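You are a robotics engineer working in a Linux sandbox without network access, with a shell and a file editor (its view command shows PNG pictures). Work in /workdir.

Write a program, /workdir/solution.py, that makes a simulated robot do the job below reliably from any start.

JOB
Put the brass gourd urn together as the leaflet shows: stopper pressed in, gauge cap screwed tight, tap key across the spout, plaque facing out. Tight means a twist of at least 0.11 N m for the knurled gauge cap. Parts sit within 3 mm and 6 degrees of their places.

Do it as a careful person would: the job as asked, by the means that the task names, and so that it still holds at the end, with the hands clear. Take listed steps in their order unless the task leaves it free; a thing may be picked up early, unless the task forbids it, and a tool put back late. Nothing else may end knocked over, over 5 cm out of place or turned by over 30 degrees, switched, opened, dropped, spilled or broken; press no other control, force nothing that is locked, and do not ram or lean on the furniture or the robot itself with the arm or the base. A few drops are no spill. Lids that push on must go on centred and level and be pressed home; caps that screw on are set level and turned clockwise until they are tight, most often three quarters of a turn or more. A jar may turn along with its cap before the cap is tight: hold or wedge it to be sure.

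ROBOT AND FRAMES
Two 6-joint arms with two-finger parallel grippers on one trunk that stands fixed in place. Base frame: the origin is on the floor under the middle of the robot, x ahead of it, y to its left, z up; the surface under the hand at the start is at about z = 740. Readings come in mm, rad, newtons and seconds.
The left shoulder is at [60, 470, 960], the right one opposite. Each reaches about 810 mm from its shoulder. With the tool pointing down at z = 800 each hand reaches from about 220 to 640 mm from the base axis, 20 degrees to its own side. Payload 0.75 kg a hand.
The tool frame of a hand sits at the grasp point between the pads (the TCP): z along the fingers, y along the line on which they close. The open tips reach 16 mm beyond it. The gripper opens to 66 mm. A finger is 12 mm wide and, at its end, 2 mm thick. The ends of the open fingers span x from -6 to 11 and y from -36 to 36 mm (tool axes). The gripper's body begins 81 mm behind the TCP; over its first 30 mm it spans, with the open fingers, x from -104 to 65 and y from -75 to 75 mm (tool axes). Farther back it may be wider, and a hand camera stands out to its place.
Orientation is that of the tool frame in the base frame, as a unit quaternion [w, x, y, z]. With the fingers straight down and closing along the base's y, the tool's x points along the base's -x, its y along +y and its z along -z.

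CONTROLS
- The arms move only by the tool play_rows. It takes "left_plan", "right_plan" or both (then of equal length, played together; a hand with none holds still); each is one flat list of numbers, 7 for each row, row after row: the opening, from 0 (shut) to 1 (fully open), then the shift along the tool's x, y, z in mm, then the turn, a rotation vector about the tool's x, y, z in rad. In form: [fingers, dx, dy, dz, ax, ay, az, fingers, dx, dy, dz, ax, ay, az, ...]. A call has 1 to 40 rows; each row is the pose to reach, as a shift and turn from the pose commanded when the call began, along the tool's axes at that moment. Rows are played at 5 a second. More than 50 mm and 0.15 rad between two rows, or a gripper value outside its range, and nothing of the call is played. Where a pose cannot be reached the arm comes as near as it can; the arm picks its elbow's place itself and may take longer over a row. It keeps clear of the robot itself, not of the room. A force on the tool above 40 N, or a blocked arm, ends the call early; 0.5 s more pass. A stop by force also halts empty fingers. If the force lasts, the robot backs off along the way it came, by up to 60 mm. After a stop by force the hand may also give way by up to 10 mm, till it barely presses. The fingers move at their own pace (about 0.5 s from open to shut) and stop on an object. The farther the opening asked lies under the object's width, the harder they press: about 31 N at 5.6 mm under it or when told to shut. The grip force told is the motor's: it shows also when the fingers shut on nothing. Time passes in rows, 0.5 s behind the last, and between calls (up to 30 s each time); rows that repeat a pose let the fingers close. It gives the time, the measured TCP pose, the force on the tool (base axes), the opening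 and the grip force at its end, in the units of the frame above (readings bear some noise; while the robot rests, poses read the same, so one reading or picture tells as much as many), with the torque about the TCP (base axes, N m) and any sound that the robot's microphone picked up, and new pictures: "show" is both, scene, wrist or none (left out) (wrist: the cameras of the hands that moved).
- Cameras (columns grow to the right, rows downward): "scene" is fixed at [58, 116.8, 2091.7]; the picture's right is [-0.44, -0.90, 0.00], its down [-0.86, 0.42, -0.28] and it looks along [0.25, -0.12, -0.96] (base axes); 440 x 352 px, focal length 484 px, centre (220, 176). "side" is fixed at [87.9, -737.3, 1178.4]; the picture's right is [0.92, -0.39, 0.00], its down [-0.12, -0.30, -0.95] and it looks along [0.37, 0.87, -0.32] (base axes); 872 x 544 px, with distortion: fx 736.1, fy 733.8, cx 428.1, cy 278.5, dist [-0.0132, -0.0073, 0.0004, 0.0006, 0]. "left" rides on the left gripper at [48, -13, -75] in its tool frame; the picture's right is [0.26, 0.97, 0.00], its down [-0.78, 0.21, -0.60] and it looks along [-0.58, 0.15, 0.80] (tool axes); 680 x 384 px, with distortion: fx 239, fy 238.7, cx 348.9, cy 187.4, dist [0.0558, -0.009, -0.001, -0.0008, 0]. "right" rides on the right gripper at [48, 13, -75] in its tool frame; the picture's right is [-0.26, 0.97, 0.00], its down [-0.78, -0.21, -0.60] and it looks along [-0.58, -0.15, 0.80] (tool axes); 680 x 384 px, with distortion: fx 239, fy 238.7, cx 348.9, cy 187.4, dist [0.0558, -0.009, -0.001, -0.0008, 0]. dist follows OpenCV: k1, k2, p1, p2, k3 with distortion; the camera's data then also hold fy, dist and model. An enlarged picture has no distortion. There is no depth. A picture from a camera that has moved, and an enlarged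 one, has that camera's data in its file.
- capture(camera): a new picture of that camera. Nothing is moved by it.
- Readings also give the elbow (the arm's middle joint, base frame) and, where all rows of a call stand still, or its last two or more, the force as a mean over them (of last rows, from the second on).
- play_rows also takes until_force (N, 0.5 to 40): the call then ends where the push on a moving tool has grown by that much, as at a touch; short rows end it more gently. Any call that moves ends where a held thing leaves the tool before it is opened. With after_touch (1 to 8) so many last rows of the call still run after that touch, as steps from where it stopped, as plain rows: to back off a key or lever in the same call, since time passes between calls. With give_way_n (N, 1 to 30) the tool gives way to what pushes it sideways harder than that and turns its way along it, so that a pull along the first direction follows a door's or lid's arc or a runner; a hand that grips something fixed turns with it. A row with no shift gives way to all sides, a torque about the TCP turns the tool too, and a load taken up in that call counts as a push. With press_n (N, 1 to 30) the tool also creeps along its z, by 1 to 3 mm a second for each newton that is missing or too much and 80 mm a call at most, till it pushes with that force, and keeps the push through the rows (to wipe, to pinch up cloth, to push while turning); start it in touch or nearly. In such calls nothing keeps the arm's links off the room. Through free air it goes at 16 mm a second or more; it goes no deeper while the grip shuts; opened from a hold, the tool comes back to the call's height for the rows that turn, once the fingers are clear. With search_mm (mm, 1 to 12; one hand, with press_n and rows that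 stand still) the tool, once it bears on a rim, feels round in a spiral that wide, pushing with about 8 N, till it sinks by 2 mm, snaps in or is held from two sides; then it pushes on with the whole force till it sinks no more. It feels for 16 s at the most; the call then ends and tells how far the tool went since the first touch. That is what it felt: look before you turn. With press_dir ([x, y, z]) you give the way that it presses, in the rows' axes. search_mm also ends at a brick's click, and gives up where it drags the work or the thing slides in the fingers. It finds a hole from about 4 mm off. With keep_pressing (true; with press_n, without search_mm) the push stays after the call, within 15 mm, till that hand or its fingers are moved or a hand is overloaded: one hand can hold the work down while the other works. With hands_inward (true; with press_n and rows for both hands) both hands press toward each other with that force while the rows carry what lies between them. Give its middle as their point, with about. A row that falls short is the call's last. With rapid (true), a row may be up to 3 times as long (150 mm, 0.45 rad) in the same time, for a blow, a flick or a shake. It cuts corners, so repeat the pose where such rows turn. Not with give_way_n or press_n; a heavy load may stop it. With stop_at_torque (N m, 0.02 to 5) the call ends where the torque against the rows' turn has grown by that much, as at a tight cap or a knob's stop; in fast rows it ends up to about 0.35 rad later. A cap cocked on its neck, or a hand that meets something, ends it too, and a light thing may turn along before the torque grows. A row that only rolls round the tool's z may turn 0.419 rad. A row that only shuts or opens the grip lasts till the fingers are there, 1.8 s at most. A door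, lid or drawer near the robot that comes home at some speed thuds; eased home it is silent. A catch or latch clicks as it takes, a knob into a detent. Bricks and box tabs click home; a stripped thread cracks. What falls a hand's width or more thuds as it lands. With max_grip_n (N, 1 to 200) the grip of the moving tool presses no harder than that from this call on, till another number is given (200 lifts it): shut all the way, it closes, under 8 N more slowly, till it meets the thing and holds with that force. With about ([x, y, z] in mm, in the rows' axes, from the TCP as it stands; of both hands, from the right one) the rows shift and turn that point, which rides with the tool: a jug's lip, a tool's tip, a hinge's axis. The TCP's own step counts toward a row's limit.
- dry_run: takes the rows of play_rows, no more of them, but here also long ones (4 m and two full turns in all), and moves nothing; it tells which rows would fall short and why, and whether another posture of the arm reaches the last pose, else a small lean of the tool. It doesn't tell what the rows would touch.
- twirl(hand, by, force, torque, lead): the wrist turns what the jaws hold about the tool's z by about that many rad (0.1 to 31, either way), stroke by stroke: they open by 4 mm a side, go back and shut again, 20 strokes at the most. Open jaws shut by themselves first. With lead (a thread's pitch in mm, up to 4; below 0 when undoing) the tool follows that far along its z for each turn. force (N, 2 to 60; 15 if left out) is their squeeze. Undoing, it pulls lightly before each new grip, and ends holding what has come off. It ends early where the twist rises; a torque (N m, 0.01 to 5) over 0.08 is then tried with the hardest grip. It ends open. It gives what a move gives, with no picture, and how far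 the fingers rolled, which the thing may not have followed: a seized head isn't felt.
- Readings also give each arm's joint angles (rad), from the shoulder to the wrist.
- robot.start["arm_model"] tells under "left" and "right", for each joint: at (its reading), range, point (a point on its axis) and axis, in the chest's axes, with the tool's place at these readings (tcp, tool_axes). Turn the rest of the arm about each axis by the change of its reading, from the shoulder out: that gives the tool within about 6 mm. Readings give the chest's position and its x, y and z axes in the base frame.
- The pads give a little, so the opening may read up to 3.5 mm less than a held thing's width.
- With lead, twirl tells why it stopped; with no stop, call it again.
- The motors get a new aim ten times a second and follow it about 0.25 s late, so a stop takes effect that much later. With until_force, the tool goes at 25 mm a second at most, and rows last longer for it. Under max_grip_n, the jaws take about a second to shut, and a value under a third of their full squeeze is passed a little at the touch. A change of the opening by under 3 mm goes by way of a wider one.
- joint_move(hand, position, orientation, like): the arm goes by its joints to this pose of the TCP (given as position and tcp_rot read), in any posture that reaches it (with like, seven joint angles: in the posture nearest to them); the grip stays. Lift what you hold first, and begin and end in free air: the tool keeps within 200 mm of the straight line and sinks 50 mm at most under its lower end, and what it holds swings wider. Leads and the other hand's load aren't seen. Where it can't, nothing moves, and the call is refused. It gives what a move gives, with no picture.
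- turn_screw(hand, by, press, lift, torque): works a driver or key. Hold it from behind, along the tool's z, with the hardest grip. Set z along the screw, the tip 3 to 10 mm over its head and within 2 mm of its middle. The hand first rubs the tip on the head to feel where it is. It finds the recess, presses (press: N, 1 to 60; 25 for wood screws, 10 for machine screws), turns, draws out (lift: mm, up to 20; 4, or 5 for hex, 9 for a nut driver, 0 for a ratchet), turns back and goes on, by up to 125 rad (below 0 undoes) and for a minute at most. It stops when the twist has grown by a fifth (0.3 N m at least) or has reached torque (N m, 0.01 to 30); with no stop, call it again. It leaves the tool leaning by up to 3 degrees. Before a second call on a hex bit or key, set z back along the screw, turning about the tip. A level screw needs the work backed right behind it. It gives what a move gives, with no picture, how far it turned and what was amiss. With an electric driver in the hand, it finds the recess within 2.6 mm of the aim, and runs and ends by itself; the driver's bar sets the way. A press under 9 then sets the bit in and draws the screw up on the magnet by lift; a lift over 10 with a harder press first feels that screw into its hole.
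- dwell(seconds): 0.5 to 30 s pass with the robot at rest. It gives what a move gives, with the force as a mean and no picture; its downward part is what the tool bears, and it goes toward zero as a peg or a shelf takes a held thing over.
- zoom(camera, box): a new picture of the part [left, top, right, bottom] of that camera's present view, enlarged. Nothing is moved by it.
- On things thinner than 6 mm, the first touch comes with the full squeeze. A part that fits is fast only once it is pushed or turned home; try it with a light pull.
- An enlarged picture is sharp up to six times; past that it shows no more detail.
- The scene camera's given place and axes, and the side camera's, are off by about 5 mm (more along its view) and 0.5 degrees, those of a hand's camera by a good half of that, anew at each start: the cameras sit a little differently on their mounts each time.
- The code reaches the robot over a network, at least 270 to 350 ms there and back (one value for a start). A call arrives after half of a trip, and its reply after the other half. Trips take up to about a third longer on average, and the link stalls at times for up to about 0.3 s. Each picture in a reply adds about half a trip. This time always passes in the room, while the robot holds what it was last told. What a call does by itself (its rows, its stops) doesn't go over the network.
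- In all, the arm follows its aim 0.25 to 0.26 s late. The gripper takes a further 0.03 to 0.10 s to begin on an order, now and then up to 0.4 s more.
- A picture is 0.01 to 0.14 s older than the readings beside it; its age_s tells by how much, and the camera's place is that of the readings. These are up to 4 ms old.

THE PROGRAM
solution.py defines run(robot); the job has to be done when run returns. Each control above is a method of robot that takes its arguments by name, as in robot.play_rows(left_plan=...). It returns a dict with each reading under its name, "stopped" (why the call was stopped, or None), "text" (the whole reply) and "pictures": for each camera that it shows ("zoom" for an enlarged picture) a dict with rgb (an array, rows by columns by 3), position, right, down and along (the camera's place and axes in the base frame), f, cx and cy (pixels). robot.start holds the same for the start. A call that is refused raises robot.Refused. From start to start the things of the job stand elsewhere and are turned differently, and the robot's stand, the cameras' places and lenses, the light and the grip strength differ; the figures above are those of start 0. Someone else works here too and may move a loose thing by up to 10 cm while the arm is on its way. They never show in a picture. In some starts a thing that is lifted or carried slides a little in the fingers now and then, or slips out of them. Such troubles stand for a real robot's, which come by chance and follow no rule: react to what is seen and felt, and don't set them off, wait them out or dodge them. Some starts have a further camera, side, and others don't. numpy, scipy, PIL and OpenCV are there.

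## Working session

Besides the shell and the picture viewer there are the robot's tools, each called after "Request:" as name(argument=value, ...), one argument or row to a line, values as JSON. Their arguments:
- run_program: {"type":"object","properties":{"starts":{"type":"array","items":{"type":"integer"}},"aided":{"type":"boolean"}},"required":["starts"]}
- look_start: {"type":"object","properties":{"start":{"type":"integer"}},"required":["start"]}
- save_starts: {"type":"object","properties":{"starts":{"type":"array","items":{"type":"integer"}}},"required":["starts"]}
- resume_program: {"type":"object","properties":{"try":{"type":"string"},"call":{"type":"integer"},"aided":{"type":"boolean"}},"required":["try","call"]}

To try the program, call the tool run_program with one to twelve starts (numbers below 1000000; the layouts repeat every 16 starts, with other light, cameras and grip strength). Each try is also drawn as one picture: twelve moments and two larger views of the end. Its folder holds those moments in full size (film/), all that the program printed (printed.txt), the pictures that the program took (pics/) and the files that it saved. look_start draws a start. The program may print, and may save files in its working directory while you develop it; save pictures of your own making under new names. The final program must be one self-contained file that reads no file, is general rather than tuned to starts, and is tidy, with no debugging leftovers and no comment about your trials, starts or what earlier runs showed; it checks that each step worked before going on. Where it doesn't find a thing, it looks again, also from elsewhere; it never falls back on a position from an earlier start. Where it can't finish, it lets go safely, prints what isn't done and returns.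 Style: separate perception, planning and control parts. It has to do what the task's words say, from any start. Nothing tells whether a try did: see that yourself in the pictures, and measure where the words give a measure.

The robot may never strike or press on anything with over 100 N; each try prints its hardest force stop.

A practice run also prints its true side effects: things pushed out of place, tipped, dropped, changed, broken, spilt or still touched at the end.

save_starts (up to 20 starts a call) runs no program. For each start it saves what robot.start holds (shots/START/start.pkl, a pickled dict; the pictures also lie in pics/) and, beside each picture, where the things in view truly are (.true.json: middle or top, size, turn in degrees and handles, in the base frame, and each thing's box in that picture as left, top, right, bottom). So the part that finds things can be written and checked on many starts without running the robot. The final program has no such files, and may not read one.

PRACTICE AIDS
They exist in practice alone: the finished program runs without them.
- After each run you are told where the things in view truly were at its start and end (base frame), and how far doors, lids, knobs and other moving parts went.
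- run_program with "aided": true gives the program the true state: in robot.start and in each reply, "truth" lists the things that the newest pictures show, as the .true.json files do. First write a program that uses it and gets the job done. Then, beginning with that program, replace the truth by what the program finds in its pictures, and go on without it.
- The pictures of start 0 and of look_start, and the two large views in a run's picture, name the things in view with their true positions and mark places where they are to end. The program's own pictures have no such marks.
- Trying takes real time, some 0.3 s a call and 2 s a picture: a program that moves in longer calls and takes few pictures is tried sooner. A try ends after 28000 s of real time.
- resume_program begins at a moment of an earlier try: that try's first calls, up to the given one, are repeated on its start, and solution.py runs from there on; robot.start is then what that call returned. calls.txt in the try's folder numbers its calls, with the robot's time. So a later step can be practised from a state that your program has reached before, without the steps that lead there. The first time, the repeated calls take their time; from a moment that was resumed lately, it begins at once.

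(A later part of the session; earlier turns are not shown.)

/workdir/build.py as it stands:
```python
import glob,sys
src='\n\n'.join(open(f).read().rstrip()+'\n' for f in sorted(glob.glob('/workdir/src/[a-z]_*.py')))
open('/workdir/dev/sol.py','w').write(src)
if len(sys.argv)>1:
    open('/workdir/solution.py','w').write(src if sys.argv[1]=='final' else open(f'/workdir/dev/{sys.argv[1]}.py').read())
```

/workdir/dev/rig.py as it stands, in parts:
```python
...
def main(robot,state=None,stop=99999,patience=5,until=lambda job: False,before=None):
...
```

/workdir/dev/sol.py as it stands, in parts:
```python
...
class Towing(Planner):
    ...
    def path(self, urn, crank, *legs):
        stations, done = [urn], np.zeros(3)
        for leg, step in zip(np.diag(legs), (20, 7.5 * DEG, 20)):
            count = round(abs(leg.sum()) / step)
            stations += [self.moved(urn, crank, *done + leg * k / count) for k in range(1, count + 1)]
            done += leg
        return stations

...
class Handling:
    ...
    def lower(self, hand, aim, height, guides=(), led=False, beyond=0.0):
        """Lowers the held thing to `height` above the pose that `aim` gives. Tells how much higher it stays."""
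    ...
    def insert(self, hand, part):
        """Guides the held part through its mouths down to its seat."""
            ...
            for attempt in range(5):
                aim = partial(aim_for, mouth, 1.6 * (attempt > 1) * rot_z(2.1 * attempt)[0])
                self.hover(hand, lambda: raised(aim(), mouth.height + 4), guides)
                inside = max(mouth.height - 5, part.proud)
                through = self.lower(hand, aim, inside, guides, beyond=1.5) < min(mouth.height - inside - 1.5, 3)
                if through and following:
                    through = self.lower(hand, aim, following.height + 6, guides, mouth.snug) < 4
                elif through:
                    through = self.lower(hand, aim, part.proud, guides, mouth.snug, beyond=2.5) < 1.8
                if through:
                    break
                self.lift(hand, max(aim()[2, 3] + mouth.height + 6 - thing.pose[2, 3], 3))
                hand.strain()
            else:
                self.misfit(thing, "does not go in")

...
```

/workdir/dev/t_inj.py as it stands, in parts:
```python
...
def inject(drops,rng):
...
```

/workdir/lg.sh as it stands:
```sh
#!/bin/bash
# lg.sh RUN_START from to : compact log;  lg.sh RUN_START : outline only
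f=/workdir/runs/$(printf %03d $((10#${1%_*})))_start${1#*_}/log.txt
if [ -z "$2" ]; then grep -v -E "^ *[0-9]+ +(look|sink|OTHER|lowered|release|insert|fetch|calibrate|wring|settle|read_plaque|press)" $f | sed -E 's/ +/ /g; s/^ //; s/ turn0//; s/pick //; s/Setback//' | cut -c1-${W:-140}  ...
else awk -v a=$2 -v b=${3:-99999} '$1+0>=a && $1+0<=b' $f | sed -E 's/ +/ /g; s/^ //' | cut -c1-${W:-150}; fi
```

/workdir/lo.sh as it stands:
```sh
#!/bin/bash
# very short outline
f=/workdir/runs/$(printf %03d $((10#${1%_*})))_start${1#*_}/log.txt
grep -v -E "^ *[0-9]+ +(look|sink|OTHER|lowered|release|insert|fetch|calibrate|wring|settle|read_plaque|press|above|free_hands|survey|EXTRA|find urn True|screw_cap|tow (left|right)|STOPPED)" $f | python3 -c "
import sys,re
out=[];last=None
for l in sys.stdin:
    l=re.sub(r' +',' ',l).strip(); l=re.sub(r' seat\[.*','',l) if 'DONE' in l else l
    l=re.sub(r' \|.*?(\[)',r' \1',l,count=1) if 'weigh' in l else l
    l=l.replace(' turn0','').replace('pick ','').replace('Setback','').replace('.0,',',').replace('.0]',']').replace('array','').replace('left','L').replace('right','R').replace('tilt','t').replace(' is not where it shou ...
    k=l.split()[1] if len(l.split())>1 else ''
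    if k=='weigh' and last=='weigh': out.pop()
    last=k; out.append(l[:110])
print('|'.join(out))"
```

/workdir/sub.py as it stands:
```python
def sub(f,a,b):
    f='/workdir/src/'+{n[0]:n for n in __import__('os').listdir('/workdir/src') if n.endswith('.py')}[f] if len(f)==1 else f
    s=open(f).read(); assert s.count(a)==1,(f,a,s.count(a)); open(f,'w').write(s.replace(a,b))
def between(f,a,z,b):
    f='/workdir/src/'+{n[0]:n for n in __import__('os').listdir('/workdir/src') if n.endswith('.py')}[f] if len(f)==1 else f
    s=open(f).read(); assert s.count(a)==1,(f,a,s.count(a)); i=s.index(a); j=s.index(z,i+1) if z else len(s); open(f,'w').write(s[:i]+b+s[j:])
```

```bash
cd /workdir; for s in 216 218 219; do echo "== $s"; ./lo.sh 46_$s; done
```

```text
== 216
29 stem L q0.91 t38|91 DONE stem|91 basket L q0.97 t32|152 DONE basket|152 disc L q0.97 t32|168 pinched disc 19.4|193 DONE disc|193 dome R q0.99 t28|253 DONE dome|253 stopper R q1.00 t28|298 DONE stopper|304 tow plan turn 15 to [482.6 -19.3] -66 109|343 key R q1.00 t28|382 DONE key|382 tube R q1.00 t16|427 DONE tube|427 cap R q1.00 t28|607 DONE cap|607 plaque L q0.97 t28|643 DONE plaque|643 review|643 inspect dome|656 inspect key|669 leave|671 end sim 1130.2 real 1131 setbacks 0 L []
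== 218
15 find cap False [0. 0. 0.] 0 0.40 0.45 0.61|15 search cap|15 identify cap|21 weigh 50 s0.86 l0 h42 [342.6 -313.1 758.5] true ([337, -314, 758], 0)|48 search stopper|48 identify stopper|54 weigh 2 s0.44 l64 h4 [320.6 257.8 759.3] true ([600, -123, 759], 0)|54 inspect stopper|67 identify stopper|73 weigh 26 s0.86 l1 h46 [610.7 -125.2 759.4] true ([600, -123, 759], 0)|73 stem R q0.80 t45|144 DONE stem|144 basket R q1.00 t28|204 DONE basket|204 disc R q1.00 t28|242 inspect disc|255 DONE disc|255 dome R q1.00 t28|309 DONE dome|309 tow plan turn -60 to [465.3 -123.7] -149 109|342 stopper R q0.81 t53|379 DONE stopper|383 tow plan turn 30 to [479.5 -144.9] -120 109|419 key R q1.00 t28|455 DONE key|455 tube R q1.00 t16|498 DONE tube|498 cap R q1.00 t28|661 DONE cap|661 plaque L q1.00 t28|709 DONE plaque|709 review|709 inspect dome|724 inspect key|739 leave|741 end sim 1325.7 real 1318 setbacks 0 L []
== 219
29 stem L q0.91 t38|97 DONE stem|97 basket L q0.97 t32|150 DONE basket|150 disc L q1.00 t28|185 DONE disc|185 dome R q0.97 t32|281 DONE dome|281 stopper R q0.97 t28|323 DONE stopper|327 plaque turned round|327 tow plan turn 30 to [447.1 -21.9] -151 59|363 key L q0.87 t23|398 DONE key|398 tube R q1.00 t16|450 DONE tube|450 cap R q1.00 t28|607 DONE cap|607 plaque L q1.00 t28|670 DONE plaque|670 review|670 inspect dome|683 inspect key|696 leave|698 end sim 1195.5 real 1220 setbacks 0 L []
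```

```bash
cd /workdir; cp -r src /tmp/src_046; cat src/g_planning.py
```

```text
# ======================================================================
# Planning: holds, strokes and routes that the arms reach and that touch nothing
# ======================================================================

TILTS = np.array([28, 32, 23, 38, 16, 45, 8, 49, 53, 0, 58, 63]) * DEG
ALL_TILTS = np.append(TILTS, np.array([70, 80, 90, 100, 110, 120, 128, 135, 142, 152, 165, 180]) * DEG)
WORKABLE, EASY = 0.35, 0.6      # qualities of a hold


def rest_pose(hand):
    """Out of the way and of the scene camera's sight, with the hand's camera facing the work."""
    return tool_pose((285, 430 * hand.side, 1030), -62 * DEG * hand.side, 34 * DEG)


def ease(hand, q):
    """From 1 down to 0 as the joints near their limits, the straight wrist or the stretched elbow."""
    if q is None:
        return 0.0
    return min(np.min((q - LOW_LIMIT) / (0.3, 0.3, 0.75, 0.3, 0.3, 0.3)),
               np.min((HIGH_LIMIT - q + hand.errors[:6]) / (0.25, 0.1, 0.25, 0.25, 0.25, 0.25)), 1)


def merit_of(tilt):
    """At a slight tilt the hand's camera sees a held part best."""
    return 1 - min(abs(tilt - 28 * DEG), 50 * DEG) * 0.5


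@lru_cache(maxsize=None)
def ways_in(leans, grip):
    """The poses, relative to its seat, in which a part is as good as in the seat itself."""
    return np.array([spin(bearing - grip.bearings[0]) @ pose(rot_x(tilt))
                     for tilt in leans for bearing in grip.bearings])


@lru_cache(maxsize=None)
def grasps_of(grip, tilt):
    return np.array([tool_pose((0, 0, grip.height), bearing, tilt) for bearing in grip.bearings])


def deeper(part):
    return replace(part, grips=tuple(replace(grip, height=grip.height - part.depth) for grip in part.grips))


def loose(part):
    """The part as one that is only to be moved about on the table."""
    return replace(part, grips=deeper(part).grips + part.low_grips, mouths=(Mouth(25),), leans=(0.0,), exact=False)


def off_table(T):
    """The tool's pose, raised a little if its fingertips would be in the table."""
    tips = T[2, 3] + 16 * T[2, 2] + min(-1.6 * T[2, 0], 8.5 * T[2, 0]) - 10 * abs(T[2, 1])
    return raised(T, min(TABLE_Z + 1.5 - tips, 9)) if tips < TABLE_Z + 1.5 else T


class Body:
    """A gripper, and what it holds, as points in the tool's axes; each point needs some room round it."""

    def __init__(self, hand, opening, load=()):
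        pieces = hand.pieces(opening) + [(FINGERTIPS[side], shift(0, side * opening / 2, 0)) for side in (1, -1)]
        pieces += load
        self.points = np.vstack([apply(T, shape.cloud) for shape, T in pieces])
        self.padding = 0.025 * np.linalg.norm(self.points - PAD, axis=1)
        self.dip = 4.5 * (self.points[:, 2] > 4)        # the fingertips may come close to the table


@lru_cache(maxsize=None)
def bare_hand(hand, opening):
    return Body(hand, opening)


@lru_cache(maxsize=None)
def fits_round(hand, name, grip, tilt):
    """Whether the gripper, so tilted, meets the part with its pads alone."""
    points = apply(tool_pose((0, 0, grip.height), grip.bearings[0], tilt), bare_hand(hand, grip.width + 3).points)
    return tilt <= TILTS.max() or SHAPES[name].distance(points, 2).min() > 0


class Room:
    """What a hand has to keep clear of, with the things at the given poses."""

    def __init__(self, eyes, hand, poses, without=()):
        if "dome" in without and eyes.things["stopper"].on(eyes.things["dome"]):
            without = [*without, "stopper"]     # it goes along
        self.bodies = [(SHAPES[name], T, 0) for name, T in poses.items() if name not in without]
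        for other in eyes.hands.values():
            if other is not hand:
                T = rest_pose(other)
                self.bodies += [(shape, T @ place, 15) for shape, place in other.pieces()]
        self.centres = np.array([apply(T, shape.centre) for shape, T, _ in self.bodies])
        self.radii = np.array([shape.radius + extra for shape, _, extra in self.bodies])
        self.clutter = cKDTree(eyes.clutter[:, :2]) if len(eyes.clutter) else None

    def clearance(self, body, T, cap):
        """How far the body, with the tool at T, stays from everything; `cap` at the most."""
        points = apply(T, body.points)
        low, high, reach = points.min(0), points.max(0), cap + 6
        off_platform = np.maximum(points[:, 0] - PLATFORM_X, points[:, 2] - PLATFORM_Z)
        gaps = np.minimum(points[:, 2] + body.dip - TABLE_Z, off_platform)
        apart = np.linalg.norm(self.centres - np.clip(self.centres, low, high), axis=1) - self.radii
        for number in np.flatnonzero(apart < reach):
            shape, place, extra = self.bodies[number]
            gaps = np.minimum(gaps, shape.distance(apply(inverse(place), points), reach + extra) - extra)
        above = points[:, 2] - TABLE_Z - 20
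        near = above < reach
        if self.clutter and near.any():
            beside = self.clutter.query(points[near, :2], distance_upper_bound=reach + 5)[0] - 5
            gaps[near] = np.minimum(gaps[near], np.maximum(beside, above[near]))
        return min((gaps - body.padding).min(), cap)


@dataclass(frozen=True)
class Hold:
    quality: float
    hand: Hand = None
    grip: Grip = None
    grasp: np.ndarray = None    # the tool in the part's axes
    turn: float = 0.0           # for a stroke: how far the hand swings round the part's axis


class Planner:
    def __init__(self, eyes):
        self.eyes = eyes
        self.whim, self.chance = 0.0, np.random.default_rng(0)      # after setbacks, choices are varied

    def poses(self):
        return {thing.name: thing.pose for thing in self.eyes.known()}

    def setting(self, hand):
        """The room for the hand as things are, and the hand with what it holds."""
        load = [(self.eyes.laden(hand.held), hand.held.local)] if hand.held else []
        return Room(self.eyes, hand, self.poses(), [hand.held.name] if load else ()), Body(hand, hand.opening, load)

    # ---------------------------------------------------------------- holds

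    @staticmethod
    def reach(hand, T, rise):
        """How easily the arm goes straight up and down between T and `rise` above it."""
        low = hand.kinematics.solve(T)
        high = None if low is None else hand.kinematics.solve(raised(T, rise))
        if high is None or np.abs(high - low).max() > 0.012 * rise + 0.3:
            return 0.0
        halfway = hand.kinematics.solve(raised(T, rise / 2))
        return max(min(ease(hand, low), ease(hand, high) + 0.15, ease(hand, halfway)), 0.0)

    @staticmethod
    def leeway(room, body, T, rise):
        """How freely the gripper goes straight up and down there, from 1 down to 0."""
        least = 1.0
        for height in (0, 8, 20, 35, 55, 80, 110):
            if height < rise and least > 0:
                least = min(least, room.clearance(body, raised(T, height), 5) / 5)
        return least

    def best_of(self, hand, room, body, tools, rise, floor, exact=True):
        """The quality and number of the best of the tool poses, if it beats `floor`. The first wins a tie.
        Work that need not be `exact` suffers less from an awkward posture."""
        reach = (1 - (tools[:, 2, 1] / 0.36) ** 2).clip(0) * (tools[:, 2, 2] < -0.4)     # jaws level, from above
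        for number in np.flatnonzero(reach):
            reach[number] = min(reach[number], self.reach(hand, off_table(tools[number]), rise))
        reach = reach ** (1 if exact else 0.5) - 1e-6 * np.arange(len(tools))
        reach *= 1 - self.whim * self.chance.random(len(tools))
        best = floor, None
        for number in np.argsort(-reach):
            if reach[number] <= best[0]:
                break
            leeway = self.leeway(room, body, off_table(tools[number]), rise)
            worth = min(reach[number], 0.1 * reach[number] + 0.9 * leeway)
            best = max(best, (worth, number), key=lambda entry: entry[0])
        return best

    def transfer(self, part, source, target, poses, floor=0.1):
        """The best hold for taking the part from `source` to `target` among things at the `poses`, if above `floor`."""
        best, rise = Hold(floor), part.mouths[0].height + 12
        tilts = TILTS if upright(source) or upright(target) else ALL_TILTS
        for hand in self.eyes.hands.values():
            room = Room(self.eyes, hand, poses, [part.name])
            for grip, tilt in itertools.product(part.grips, tilts):
                merit = merit_of(tilt) - self.whim * self.chance.random()
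                if merit <= best.quality or not fits_round(hand, part.name, grip, tilt):
                    continue
                body, floor, grasps = bare_hand(hand, grip.opening), best.quality / merit, grasps_of(grip, tilt)
                ends = [(target @ ways_in(part.leans, grip) @ grasps[0], rise, part.exact),
                        (source @ grasps, 40, False)]
                found = {}
                for end in (0, 1) if upright(source) else (1, 0):       # the one that is less likely to work first
                    tools, height, exact = ends[end]
                    found[end] = self.best_of(hand, room, body, tools, height, floor, exact)
                    if found[end][1] is None:
                        break
                else:
                    (put, _), (take, way) = found[0], found[1]
                    best = Hold(merit * min(put, take), hand, grip, inverse(source) @ off_table(source @ grasps[way]))
        return best if best.hand else Hold(0.0)

    def hold_to_fit(self, part):
        """The hold for taking the part straight to its seat; a deep one, unless that is much more awkward."""
        poses = self.poses()
        task = poses[part.name], poses["urn"] @ part.seat, poses
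        usual = self.transfer(part, *task)
        deep = self.transfer(deeper(part), *task, floor=max(0.75 * usual.quality, 0.1))
        return replace(deep, quality=usual.quality) if deep.hand else usual

    def way_in(self, hand, part, grip, target):
        """The pose, relative to `target`, in which the held part is best put there."""
        ways, held = ways_in(part.leans, grip), inverse(self.eyes.things[part.name].local)
        room, tools = Room(self.eyes, hand, self.poses(), [part.name]), target @ ways @ held
        best = self.best_of(hand, room, bare_hand(hand, grip.opening), tools, part.mouths[0].height + 12, 0.03)[1]
        return None if best is None else ways[best]

    def stroke(self, poses):
        """The hold with which a hand turns the cap farthest clockwise, by a third of a turn at the most."""
        best, grip, step = Hold(0.0), PARTS["cap"].grips[0], -10 * DEG
        bearings = np.arange(36) * step - heading(poses["cap"])
        for hand in self.eyes.hands.values():
            room, body = Room(self.eyes, hand, poses, ["cap"]), bare_hand(hand, grip.opening)
            for tilt in TILTS[[0, 3, 4, 5]]:
                grasps = [tool_pose((0, 0, grip.height), bearing, tilt) for bearing in bearings]
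                worth = np.array([self.reach(hand, poses["cap"] @ G, 25) for G in grasps])
                for k in np.flatnonzero(worth > WORKABLE):
                    worth[k] = min(worth[k], self.leeway(room, body, poses["cap"] @ grasps[k], 25))
                for first, count in itertools.product(range(36), range(1, 13)):
                    least = np.roll(worth, -first)[:count + 1].min()
                    if least > WORKABLE and count * (1 + 0.3 * least) / 10 > best.quality:
                        best = Hold(count * (1 + 0.3 * least) / 10, hand, grip, grasps[first], count * step)
        return best

    # ---------------------------------------------------------------- free places

    def stations(self, name, tilt):
        """Poses on the table, at that tilt, with room all round and away from its edges; the roomiest first."""
        shape, places = SHAPES[name], table_grid(20, (260, 600, -260, 280))
        edges = ConvexHull(self.eyes.ground).equations
        others = [apply(T, SHAPES[other].cloud) for other, T in self.poses().items() if other != name]
        others = cKDTree(np.vstack(others + [self.eyes.clutter])[:, :2])
        rest, found = shape.resting(tilt) if tilt else np.eye(4), []
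        turns = [0.0] if shape.round and tilt % 180 == 0 else np.arange(8) * np.pi / 4
        for turn in turns:
            outline = apply(spin(turn) @ rest, shape.cloud)[:, :2]
            points = places[:, None, :2] + outline[ConvexHull(outline).vertices]
            inward = -(points @ edges[:, :2].T + edges[:, 2]).max(2)
            room = np.minimum(others.query(points)[0], inward + 25).min(1) - 10
            found += [(room[k], pose(rot_z(turn), places[k]) @ rest)
                      for k in distinct_best(np.maximum(room, 0) ** 0.25, places, 55, 12 if len(turns) == 1 else 6)]
        return [T for _, T in sorted(found, key=lambda entry: -entry[0])]

    def handiness(self, part, T, tilts, exact=False):
        """How well the part can be taken or left at T: one quality for each grip, hand and tilt."""
        table, rise = [], part.mouths[0].height + 12
        rooms = {hand: Room(self.eyes, hand, self.poses(), [part.name]) for hand in self.eyes.hands.values()}
        for grip, (hand, room), tilt in itertools.product(part.grips, rooms.items(), tilts):
            tools = T @ ways_in(part.leans, grip) @ grasps_of(grip, tilt)[0]
            worth, way = self.best_of(hand, room, bare_hand(hand, grip.opening), tools, rise, 0.15, exact)
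            table.append(merit_of(tilt) * worth * (way is not None and fits_round(hand, part.name, grip, tilt)))
        return np.array(table)

    def detour(self, part):
        """For a part that cannot go straight to its seat: the quality of a way by the table, a hold for now,
        and the pose to set it down in. A part that has to be turned over takes several such steps."""
        poses, moved = self.poses(), loose(part)
        source = poses[part.name]
        rests, tilts = (part.rests[:1], TILTS) if upright(source) else (part.rests[:3], ALL_TILTS)
        stations = [T for rest in rests for T in self.stations(part.name, rest)]
        if not stations:
            return 0.0, Hold(0.0), None
        tables = np.array([self.handiness(moved, T, tilts) for T in stations])
        seat = self.handiness(part, poses["urn"] @ part.seat, tilts, exact=True)
        links = np.array([np.minimum(table, tables).max(1) for table in tables])
        onward = np.minimum(tables[:, :len(seat)], seat).max(1)
        for _ in range(3):
            onward = np.maximum(onward, 0.8 * np.minimum(links, onward).max(1))
        first = np.minimum(tables, self.handiness(moved, source, tilts)).max(1)
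        worth = np.minimum(first, onward) * (1 - self.whim * self.chance.random(len(first)))
        best = np.argmax(worth + 0.1 * onward * (worth > 0) - 0.02 * np.arange(len(worth)) / len(worth))
        hold = self.transfer(moved, source, stations[best], poses)
        return min(onward[best], hold.quality), hold, stations[best]

    # ---------------------------------------------------------------- routes

    def vantages(self, point, distance):
        """Hands and their poses for looking at the point from side after side."""
        sides = ((0, 30), (35, 45), (-35, 15), (35, 15), (-35, 45), (70, 20), (-70, 20), (0, 0))
        for (turn, tilt), hand in itertools.product(sides, self.eyes.hands.values()):
            toward = point - hand.kinematics.shoulder
            T = self.vantage(hand, point, np.arctan2(toward[1], toward[0]) + turn * DEG, tilt * DEG, distance)
            if T is not None:
                yield hand, T

    def vantage(self, hand, point, bearing, tilt, distance):
        """A free pose from which the hand's camera sees the point clear of the fingers, or None."""
        room, body = self.setting(hand)
        for extra in (0, 40, 80, 120):
            T = tool_pose((0, 0, 0), bearing, tilt)
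            camera = T @ hand.camera.local
            T = shift(*point - apply(camera, (distance + extra) * unit((-0.08, -0.33, 1)))) @ T
            back = inverse(T @ hand.camera.local)
            if (ease(hand, hand.kinematics.solve(T)) > 0.3 and room.clearance(body, T, 30) >= 30
                    and uncovered(apply(back, point[None] - (25, 0, 0)), [(PLATFORM, back)]).all()):
                return T
        return None

    def is_clear(self, hand):
        """Whether the hand, with what it holds, is well away from everything."""
        room, body = self.setting(hand)
        return room.clearance(body, hand.pose, 10) >= 10

    def would_touch(self, hand, T):
        """Whether the gripper, shut on what it holds, would itself meet something on its short way to T."""
        room, body = self.setting(hand)[0], bare_hand(hand, hand.grip.width)
        return any(room.clearance(body, between(hand.pose, T, part), 5) < -3 for part in (0.5, 1))

    def route(self, hand, goal):
        """Joint stations from where the hand is to the pose `goal`, or None."""
        (room, body), ends = self.setting(hand), (hand.pose, goal)
        floors = [min(room.clearance(body, T, 20), 20) - 1.5 for T in ends]
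        last = hand.joints_for(goal, slack=0.12)
        if last is None:
            return None

        def clear(q, to, margin):
            some = body.points[::40]
            moved = np.linalg.norm(apply(hand.pose_at(to), some) - apply(hand.pose_at(q), some), axis=1).max()
            for part in np.linspace(0, 1, int(moved / 14) + 2)[1:]:
                T = hand.pose_at(q + part * (to - q))
                near_ends = [floor + 0.12 * np.linalg.norm((T - end)[:3, 3]) for floor, end in zip(floors, ends)]
                if room.clearance(body, T, margin) < min(margin, *near_ends):
                    return False
            return True

        def ladder(T, q, margin):
            """Ways up and back from one end of the route."""
            back = unit(np.append((hand.kinematics.shoulder - T[:3, 3])[:2], 0))
            ways = [[q]]
            for lift, away in ((30, 0), (30, 0), (40, 0), (40, 0), (40, 20), (40, 20), (40, 20), (40, 20)):
                for draw in (away, 40):
                    above = shift(*(lift * UP + draw * back)) @ T
                    step = hand.joints_for(above, slack=0.05)
                    if step is not None and np.abs(step - ways[-1][-1]).max() < 1 and clear(ways[-1][-1], step, margin):
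                        T = above
                        ways.append(ways[-1] + [step])
                        break
                else:
                    break
            return ways

        resting = hand.kinematics.solve(rest_pose(hand))
        high = hand.kinematics.solve(raised(rest_pose(hand), 130))
        for margin in (20, 9):
            if clear(hand.q, last, margin):
                return [last]
            ups, downs = ladder(hand.pose, hand.q, margin), ladder(goal, last, margin)
            pairs = sorted(itertools.product(ups, downs), key=lambda pair: len(pair[0]) + len(pair[1]))
            for up, down in pairs[1:]:
                if clear(up[-1], down[-1], margin):
                    return up[1:] + down[::-1]
            for via in (resting, high):
                up, down = ([way for way in ways if clear(way[-1], via, margin)][:1] for ways in (ups, downs))
                if up and down:
                    return up[0][1:] + [via] + down[0][::-1]
        return None


class Towing(Planner):
    """Plans how to shift and turn the urn where the hands do not reach all that is to be done.
    Pulled by a fitting, the urn follows like a trailer whose axle lies behind its middle."""

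    TRAIL, MOST_SHIFT = 52.0, 65.0
    CAP_DRAG = -11 * DEG        # the urn turns along as the cap comes tight
    TURNS = np.array([0, 15, -15, 30, -30, 45, -45, 60, -60, 75, -75, 90, -90]) * DEG

    def __init__(self, eyes):
        super().__init__(eyes)
        self.urn, self.home, self.hardest = eyes.things["urn"], None, None

    def poses_with(self, urn):
        """The poses of all things if the urn, with what is in it, stood so."""
        move = urn @ inverse(self.urn.pose)
        return {thing.name: move @ thing.pose if thing.on(self.urn) else thing.pose for thing in self.eyes.known()}

    def workability(self, urn, parts, floor):
        """How well the hardest of the parts can be fitted if the urn stands so; 0 if not above `floor`."""
        least = 1.0
        for part in sorted(parts, key=lambda part: part is not self.hardest):
            earlier = parts[:parts.index(part)]
            T = urn @ spin(self.CAP_DRAG * (PARTS["cap"] in earlier))
            poses = {**self.poses_with(T), **{other.name: T @ other.seat for other in earlier}}
            source, seat = poses[part.name], T @ part.seat
            put = self.transfer(part, seat, seat, poses, floor).quality
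            direct = put and self.transfer(part, source, seat, poses, floor).quality
            if put and direct < min(EASY, least):
                direct = max(direct, 0.8 * min(put, self.transfer(loose(part), source, source, poses, floor).quality))
            least = min(least, direct)
            if part.name == "cap" and least > floor:
                least = min(least, self.stroke({**poses, "cap": seat}).quality)
            if least <= floor:
                self.hardest = part
                return 0.0
        return least

    def moved(self, urn, crank, before, turn, after):
        """The urn's pose once the crank has drawn it outward, swung it round and drawn it again."""
        axle = spin(crank.bearing) @ shift(-self.TRAIL, 0, 0)
        return urn @ axle @ shift(before, 0, 0) @ spin(turn) @ shift(after, 0, 0) @ inverse(axle)

    def path(self, urn, crank, *legs):
        stations, done = [urn], np.zeros(3)
        for leg, step in zip(np.diag(legs), (20, 7.5 * DEG, 20)):
            count = round(abs(leg.sum()) / step)
            stations += [self.moved(urn, crank, *done + leg * k / count) for k in range(1, count + 1)]
            done += leg
        return stations

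    def crank_holds(self, urn, crank):
        """The holds that can be taken on the crank without touching a part in the urn, the best first."""
        poses, grip, holds = self.poses_with(urn), crank.grip, []
        for hand in self.eyes.hands.values():
            room, fitted = Room(self.eyes, hand, poses), Room(self.eyes, hand, poses, ["urn"])
            for tilt, bearing in itertools.product(np.array([28, 42, 15, 56]) * DEG, grip.bearings):
                grasp = spin(crank.bearing) @ tool_pose((crank.radius, 0, grip.height), bearing, tilt)
                worth = self.reach(hand, urn @ grasp, 60)
                if worth > WORKABLE and fitted.clearance(bare_hand(hand, grip.width), urn @ grasp, 3) >= 2:
                    worth = min(worth, self.leeway(room, bare_hand(hand, grip.opening), urn @ grasp, 60))
                    if worth > WORKABLE:
                        holds.append(Hold(worth - 0.1 * self.chance.random(), hand, grip, grasp))
        return sorted(holds, key=lambda hold: -hold.quality)

    def hold_for(self, path, holds):
        """The first of the holds with which the urn can be taken along the path, touching nothing; or None."""
        holds = [hold for hold in holds if self.reach(hold.hand, path[-1] @ hold.grasp, 60) > 0.3
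                 and all(ease(hold.hand, hold.hand.kinematics.solve(T @ hold.grasp)) > 0.3 for T in path)]
        if not holds:
            return None
        around_ = {thing.name: thing.pose for thing in self.eyes.known() if not thing.on(self.urn)}
        points = np.vstack([self.eyes.clutter] + [apply(T, SHAPES[name].cloud) for name, T in around_.items()])
        points = points[np.linalg.norm((points - path[0][:3, 3])[:, :2], axis=1) < 260]
        needed = np.minimum(self.urn.shape.distance(apply(inverse(path[0]), points), 14), 14) - 1
        if any(np.any(self.urn.shape.distance(apply(inverse(T), points), 14) < needed) for T in path[::-1]):
            return None
        for hold in holds[:6]:
            room, body = Room(self.eyes, hold.hand, around_), bare_hand(hold.hand, hold.grip.opening)
            if all(room.clearance(body, T @ hold.grasp, 10) >= 10 for T in path[1:]):
                return hold
        return None

    def plan(self, parts):
        """The hold and the urn's path for the first of the tows that make the parts easy to fit at the least effort.
        None if they can be fitted as it stands, or if no tow helps."""
        start = levelled(self.urn.pose)
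        self.home = start[:3, 3] if self.home is None else self.home
        best, chosen = self.workability(start, parts, 0.1), None
        queue, visited, tickets = [], set(), itertools.count()
        farthest = max(self.MOST_SHIFT, np.linalg.norm(start[:3, 3] - self.home))

        def cell(T):
            return tuple(np.round(np.append((T - start)[:2, 3] / 35, wrap(heading(T) - heading(start)) / (15 * DEG))))

        def branch(urn, effort, first):
            visited.add(cell(urn))
            for crank in CRANKS:
                holds = self.crank_holds(urn, crank)
                for legs in itertools.product((0, 40, -40), self.TURNS, (0, 40, -40)) if holds else ():
                    end = self.moved(urn, crank, *legs)
                    away = np.linalg.norm(end[:3, 3] - self.home)
                    if cell(end) not in visited and away < farthest:
                        more = effort + 120 + np.abs(legs) @ (0.7, 100, 0.7)
                        entry = more, cell(end), urn, crank, legs, holds, first
                        heapq.heappush(queue, (more + away, next(tickets), *entry))

        if best < WORKABLE:
            branch(start, 0, None)
        while queue and best < EASY - 0.003 * len(visited):      # the longer the search, the less it asks
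            effort, place, urn, crank, legs, holds, first = heapq.heappop(queue)[2:]
            path = None if place in visited else self.path(urn, crank, *legs)
            hold = path and self.hold_for(path, holds)
            if hold:
                worth = self.workability(path[-1], parts, max(best + 0.06, 0.2))
                if worth:
                    best, chosen = worth, first or (hold, path)
                branch(path[-1], effort, first or (hold, path))
        return chosen
```

```bash
cd /workdir; python - <<'E'
from sub import *
sub('i','''                    through = self.lower(hand, aim, part.proud, guides, mouth.snug, beyond=2.5) < 1.8
''','''                    short = self.lower(hand, aim, part.proud, guides, mouth.snug, beyond=2.5)
                    through = short < np.clip((mouth.height - part.proud) / 4, 1.8, 3)
''')
E
cat > dev/t_pl.py <<'E'
import sys; sys.path.insert(0,'/workdir/dev')
import rig, t_inj, os
from sol import *
def run(robot):
    t_inj.inject(['plaque'],np.random.default_rng(3))
    rig.main(robot,'/workdir/runs/046_start216/state_622.pkl',patience=8)
E
python build.py t_pl; tail -n +618 runs/046_start216/calls.txt | head -10 | cut -c1-160; ./lg.sh 46_216 607 643
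```

```text
618 1031.4 s play_rows
619 1033.0 s play_rows
620 1035.5 s play_rows
621 1035.8 s zoom
622 1036.6 s zoom
623 1040.2 s play_rows
624 1040.5 s zoom
625 1041.3 s zoom
626 1043.4 s play_rows
627 1044.6 s play_rows
607 OTHER urn.58 dome.67 cap- stopper.62 dH0.0 seat[0.1 0. 0.7][0 0] e[-1.1 -0.8 0.3]
607 DONE cap seat[0.1 0. 0.7][0 0] e[-1.1 -0.8 0.3]
607 read_plaque
607 fetch plaque
607 pick plaque left q0.97 tilt28 turn0
612 look urn.70 plaque.69 stand.53 dH1.4
613 OTHER urn.57 plaque.74 stand.69 dH1.6
614 settle [-1.3 -1. -1.1]
615 look urn.69 plaque.70 stand.48 dH0.3
615 settle [-0.9 -0.8 -1.1]
617 look urn.72 plaque.82 stand.39 dH0.2
621 look urn.82 plaque.80 stand.70 dH2.0 in[0 0 1] t28/0
622 OTHER urn.58 plaque.91 stand.73 dH0.4 in[0 0 1] t28/0
622 insert left plaque
624 look urn.65 plaque.84 dH0.9 seat[-0.5 1.1 35.8][4 0 0] in[0 0 1] t28/0 e[-0.5 -0. -0.8]
625 OTHER urn.49 plaque- stand.74 dH0.6 seat[-0.5 1.2 35.7][4 0 0] in[0 0 1] t28/0 e[-0.5 -0.1 -0.8]
628 look urn.65 plaque.79 dH0.1 seat[0.7 0. 21.9][4 0 1] in[0 0 1] t28/0 e[0. 0.3 -0.7]
629 OTHER urn.45 plaque- stand.73 dH0.1 seat[0.7 0. 21.9][4 0 1] in[0 0 1] t28/0 e[0. 0.3 -0.7]
633 sink 10:0.0 5:-0.3 2:-1.5 1:-1.6
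634 look urn.62 plaque.79 dH0.3 seat[1. 1. 10.9][3 0 0] in[0 0 1] t28/0 e[-0. 0.5 -1.6]
634 lowered -0.4
638 sink 13:-1.6 6:-0.6 2:-2.2 2:-1.4 2:-0.4
639 look urn.66 plaque.84! dH0.4 seat[0.5 0.9 -0.2][-2 0 0] in[0 0 1] t34/0 e[-0.2 0.1 -1.8]
639 lowered -0.2
639 release left
642 look urn.60 plaque.74 dH0.5 seat[0.6 0.6 -0.1][-1 0 0] e[0.2 0.2 -1.7]
643 OTHER urn.46 plaque- stand.69 dH0.1 seat[0.6 0.6 -0.1][-1 0 0] e[0.2 0.2 -1.7]
643 DONE plaque seat[0.6 0.6 -0.1][-1 0 0] e[0.2 0.2 -1.7]
643 review
643 inspect dome
```

Request:
resume_program(
  try="046_start216",
  call=622,
  aided=true,
)

```text
start 216: the program ran to its end; ended at 1356 s after 129 calls; force stops 0; side effects: none; picture: runs/047_start216/film.png
truly, at the start (base frame, mm): brass gourd urn middle [438.0, -30.0, 814.0], turned -81.0 degrees; riser stem middle [538.0, 186.0, 822.0], turned -116.0 degrees; herb basket middle [454.0, 144.0, 767.0], turned -102.0 degrees; spreader disc middle [352.0, 189.0, 748.0], turned 34.0 degrees; brass dome middle [527.0, -231.0, 792.0], turned 90.0 degrees; tap key middle [284.0, -125.0, 767.0], turned -90.0 degrees; sight tube middle [284.0, -225.0, 789.0], turned 90.0 degrees; red tea plaque middle [284.0, 60.0, 766.0], turned -90.0 degrees; brass stopper middle [426.0, -233.0, 759.0], turned -50.0 degrees; knurled gauge cap middle [358.0, -192.0, 758.0], turned -170.0 degrees; yellow packet middle [324.0, 305.0, 749.0], turned -86.0 degrees; green packet middle [409.0, 305.0, 749.0], turned -90.0 degrees; blue packet middle [494.0, 305.0, 749.0], turned -94.0 degrees; orange tin middle [579.0, 310.0, 749.0], turned -90.0 degrees; red gift box right front ear middle [339.0, 404.0, 741.0], turned to -0.0 degrees (shut 90.0, open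 0.0); red gift box right side middle [434.0, 404.0, 741.0], turned to 0.0 degrees (shut 90.0, open 0.0)
truly, at the end (base frame, mm): brass gourd urn middle [455.0, -44.0, 814.0], turned -71.0 degrees; riser stem middle [481.0, -30.0, 852.0], turned -136.0 degrees; herb basket middle [481.0, -29.0, 882.0], turned -134.0 degrees; spreader disc middle [481.0, -30.0, 918.0], turned -18.0 degrees; brass dome middle [481.0, -29.0, 928.0], turned 33.0 degrees; tap key middle [388.0, -61.0, 807.0], turned -71.0 degrees; sight tube middle [511.0, -120.0, 835.0], turned -176.0 degrees; red tea plaque middle [356.0, 25.0, 762.0], turned -109.0 degrees; brass stopper middle [481.0, -29.0, 990.0], turned -92.0 degrees; knurled gauge cap middle [512.0, -119.0, 869.0], turned -170.0 degrees; red gift box right front ear middle [339.0, 404.0, 741.0], turned to -0.0 degrees (shut 90.0, open 0.0); red gift box inner wall middle [285.0, 530.0, 741.0], turned to -0.0 degrees (shut 90.0, open 0.0); red gift box wall top middle [313.0, 530.0, 741.0], turned to -0.0 degrees (shut 90.0, open 0.0); yellow packet middle [324.0, 305.0, 749.0], turned -86.0 degrees; red gift box front wall middle [341.0, 530.0, 741.0], turned to -0.0 degrees (shut 90.0, open 0.0); red gift box right side middle [434.0, 404.0, 741.0], turned to 0.0 degrees (shut 90.0, open 0.0)
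truly, parts that move: red gift box right front ear turns from 90 (shut) to 0 (open) degrees: -0 at the start, -0 to -0 on the way, -0 at the end; red gift box right side turns from 90 (shut) to 0 (open) degrees: 0 at the start, 0 to 0 on the way, 0 at the end; red gift box inner wall turns from 90 (shut) to 0 (open) degrees: -0 at the start, -0 to -0 on the way, -0 at the end; red gift box wall top turns from 90 (shut) to 0 (open) degrees: -0 at the start, -0 to -0 on the way, -0 at the end; red gift box front wall turns from 90 (shut) to 0 (open) degrees: -0 at the start, -0 to -0 on the way, -0 at the end; red gift box right back ear turns from 90 (shut) to 0 (open) degrees: 0 at the start, 0 to 0 on the way, 0 at the end
Setback: left the tool
Setback: no hand can fit the plaque
Setback: no hand can fit the plaque
Setback: no hand can fit the plaque
Setback: no hand can fit the plaque
Setback: no hand can fit the plaque
Setback: no hand can fit the plaque
Setback: no hand can fit the plaque
```

```bash
cd /workdir; W=200 ./lg.sh 47_216 0 9999; ls runs/047_start216 | grep -E "state|^v" | tr '\n' ' '
```

```text
622 insert left plaque
623 INJECT drop plaque row 5 of 11 [360.4 23.5 804.]
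625 !! Stopped('left the tool')
625 free_hands
628 survey
643 above urn.77 rack.87 stand.79 leaflet.88
643 search plaque
643 identify plaque
645 weigh 22 s0.81 l90 h4 | 21 s0.81 l90 h-176 | 21 s0.80 l90 h-176 | 19 s0.76 l89 h3 [339.2 306.4 743.3] true ([356.0, 25.0, 762.0], 0)
647 weigh 32 s0.66 l90 h4 | 30 s0.62 l91 h-177 | 30 s0.63 l91 h-177 | 27 s0.65 l90 h5 [332.8 310.3 743.2] true ([356.0, 25.0, 762.0], 0)
651 weigh 43 s0.64 l88 h5 | 41 s0.64 l92 h-176 | 40 s0.72 l89 h4 | 39 s0.62 l86 h-178 [332.6 307. 747.4] true ([356.0, 25.0, 762.0], 0)
653 weigh 59 s0.81 l89 h-176 | 58 s0.81 l91 h4 | 57 s0.74 l96 h7 | 49 s0.80 l96 h6 [335.2 312.8 743.5] true ([356.0, 25.0, 762.0], 0)
655 weigh 69 s0.63 l90 h4 | 65 s0.58 l95 h9 | 64 s0.52 l89 h-169 | 59 s0.63 l89 h-178 [334.5 303.5 743.2] true ([356.0, 25.0, 762.0], 0)
657 weigh 80 s0.64 l92 h6 | 78 s0.69 l89 h-175 | 75 s0.61 l96 h9 | 65 s0.69 l90 h4 [336.3 300.7 745.3] true ([356.0, 25.0, 762.0], 0)
659 weigh 89 s0.69 l92 h3 | 88 s0.58 l92 h3 | 87 s0.60 l90 h-176 | 78 s0.68 l86 h-176 [329.3 311.5 748.2] true ([356.0, 25.0, 762.0], 0)
659 plaque turned round
659 above plaque.75
659 read_plaque
659 fetch plaque
659 detour 0.00 (array([420., 160.]), 'lean0')
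659 !! Setback('no hand can fit the plaque')
659 free_hands
661 survey
676 above urn.77 rack.87 stand.80 leaflet.89 plaque.85!
676 read_plaque
676 fetch plaque
676 detour 0.00 (array([420., 160.]), 'lean0')
676 !! Setback('no hand can fit the plaque')
676 free_hands
678 survey
691 above urn.77 rack.87 stand.79 leaflet.89 plaque.78
691 read_plaque
691 fetch plaque
691 detour 0.00 (array([420., 160.]), 'lean0')
691 !! Setback('no hand can fit the plaque')
691 free_hands
693 survey
706 above urn.77 rack.87 stand.80 leaflet.90 plaque.79
706 read_plaque
706 fetch plaque
706 detour 0.00 (array([420., 160.]), 'lean0')
706 !! Setback('no hand can fit the plaque')
706 free_hands
708 survey
721 above urn.77 rack.87 stand.79 leaflet.90 plaque.79
721 read_plaque
721 fetch plaque
721 detour 0.00 (array([420., 160.]), 'lean0')
721 !! Setback('no hand can fit the plaque')
721 free_hands
723 survey
736 above urn.77 rack.87 stand.79 leaflet.90 plaque.79
736 read_plaque
736 fetch plaque
736 detour 0.00 (array([420., 160.]), 'lean0')
736 !! Setback('no hand can fit the plaque')
736 free_hands
738 survey
751 above urn.77 rack.87 stand.80 leaflet.90 plaque.79
751 read_plaque
751 fetch plaque
751 detour 0.00 (array([420., 160.]), 'lean0')
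751 !! Setback('no hand can fit the plaque')
751 dev stop
751 end sim 1349.4 real 788 setbacks 8 left ['plaque']
state_622.pkl state_625.pkl state_659.pkl state_676.pkl state_691.pkl state_706.pkl state_721.pkl state_736.pkl state_751.pkl v0643.jpg v0645.jpg v0647.jpg v0651.jpg v0653.jpg v0655.jpg v0657.jpg v0659.jpg v0676.jpg v0691.jpg v0706.jpg v0721.jpg v0736.jpg v0751.jpg 
```

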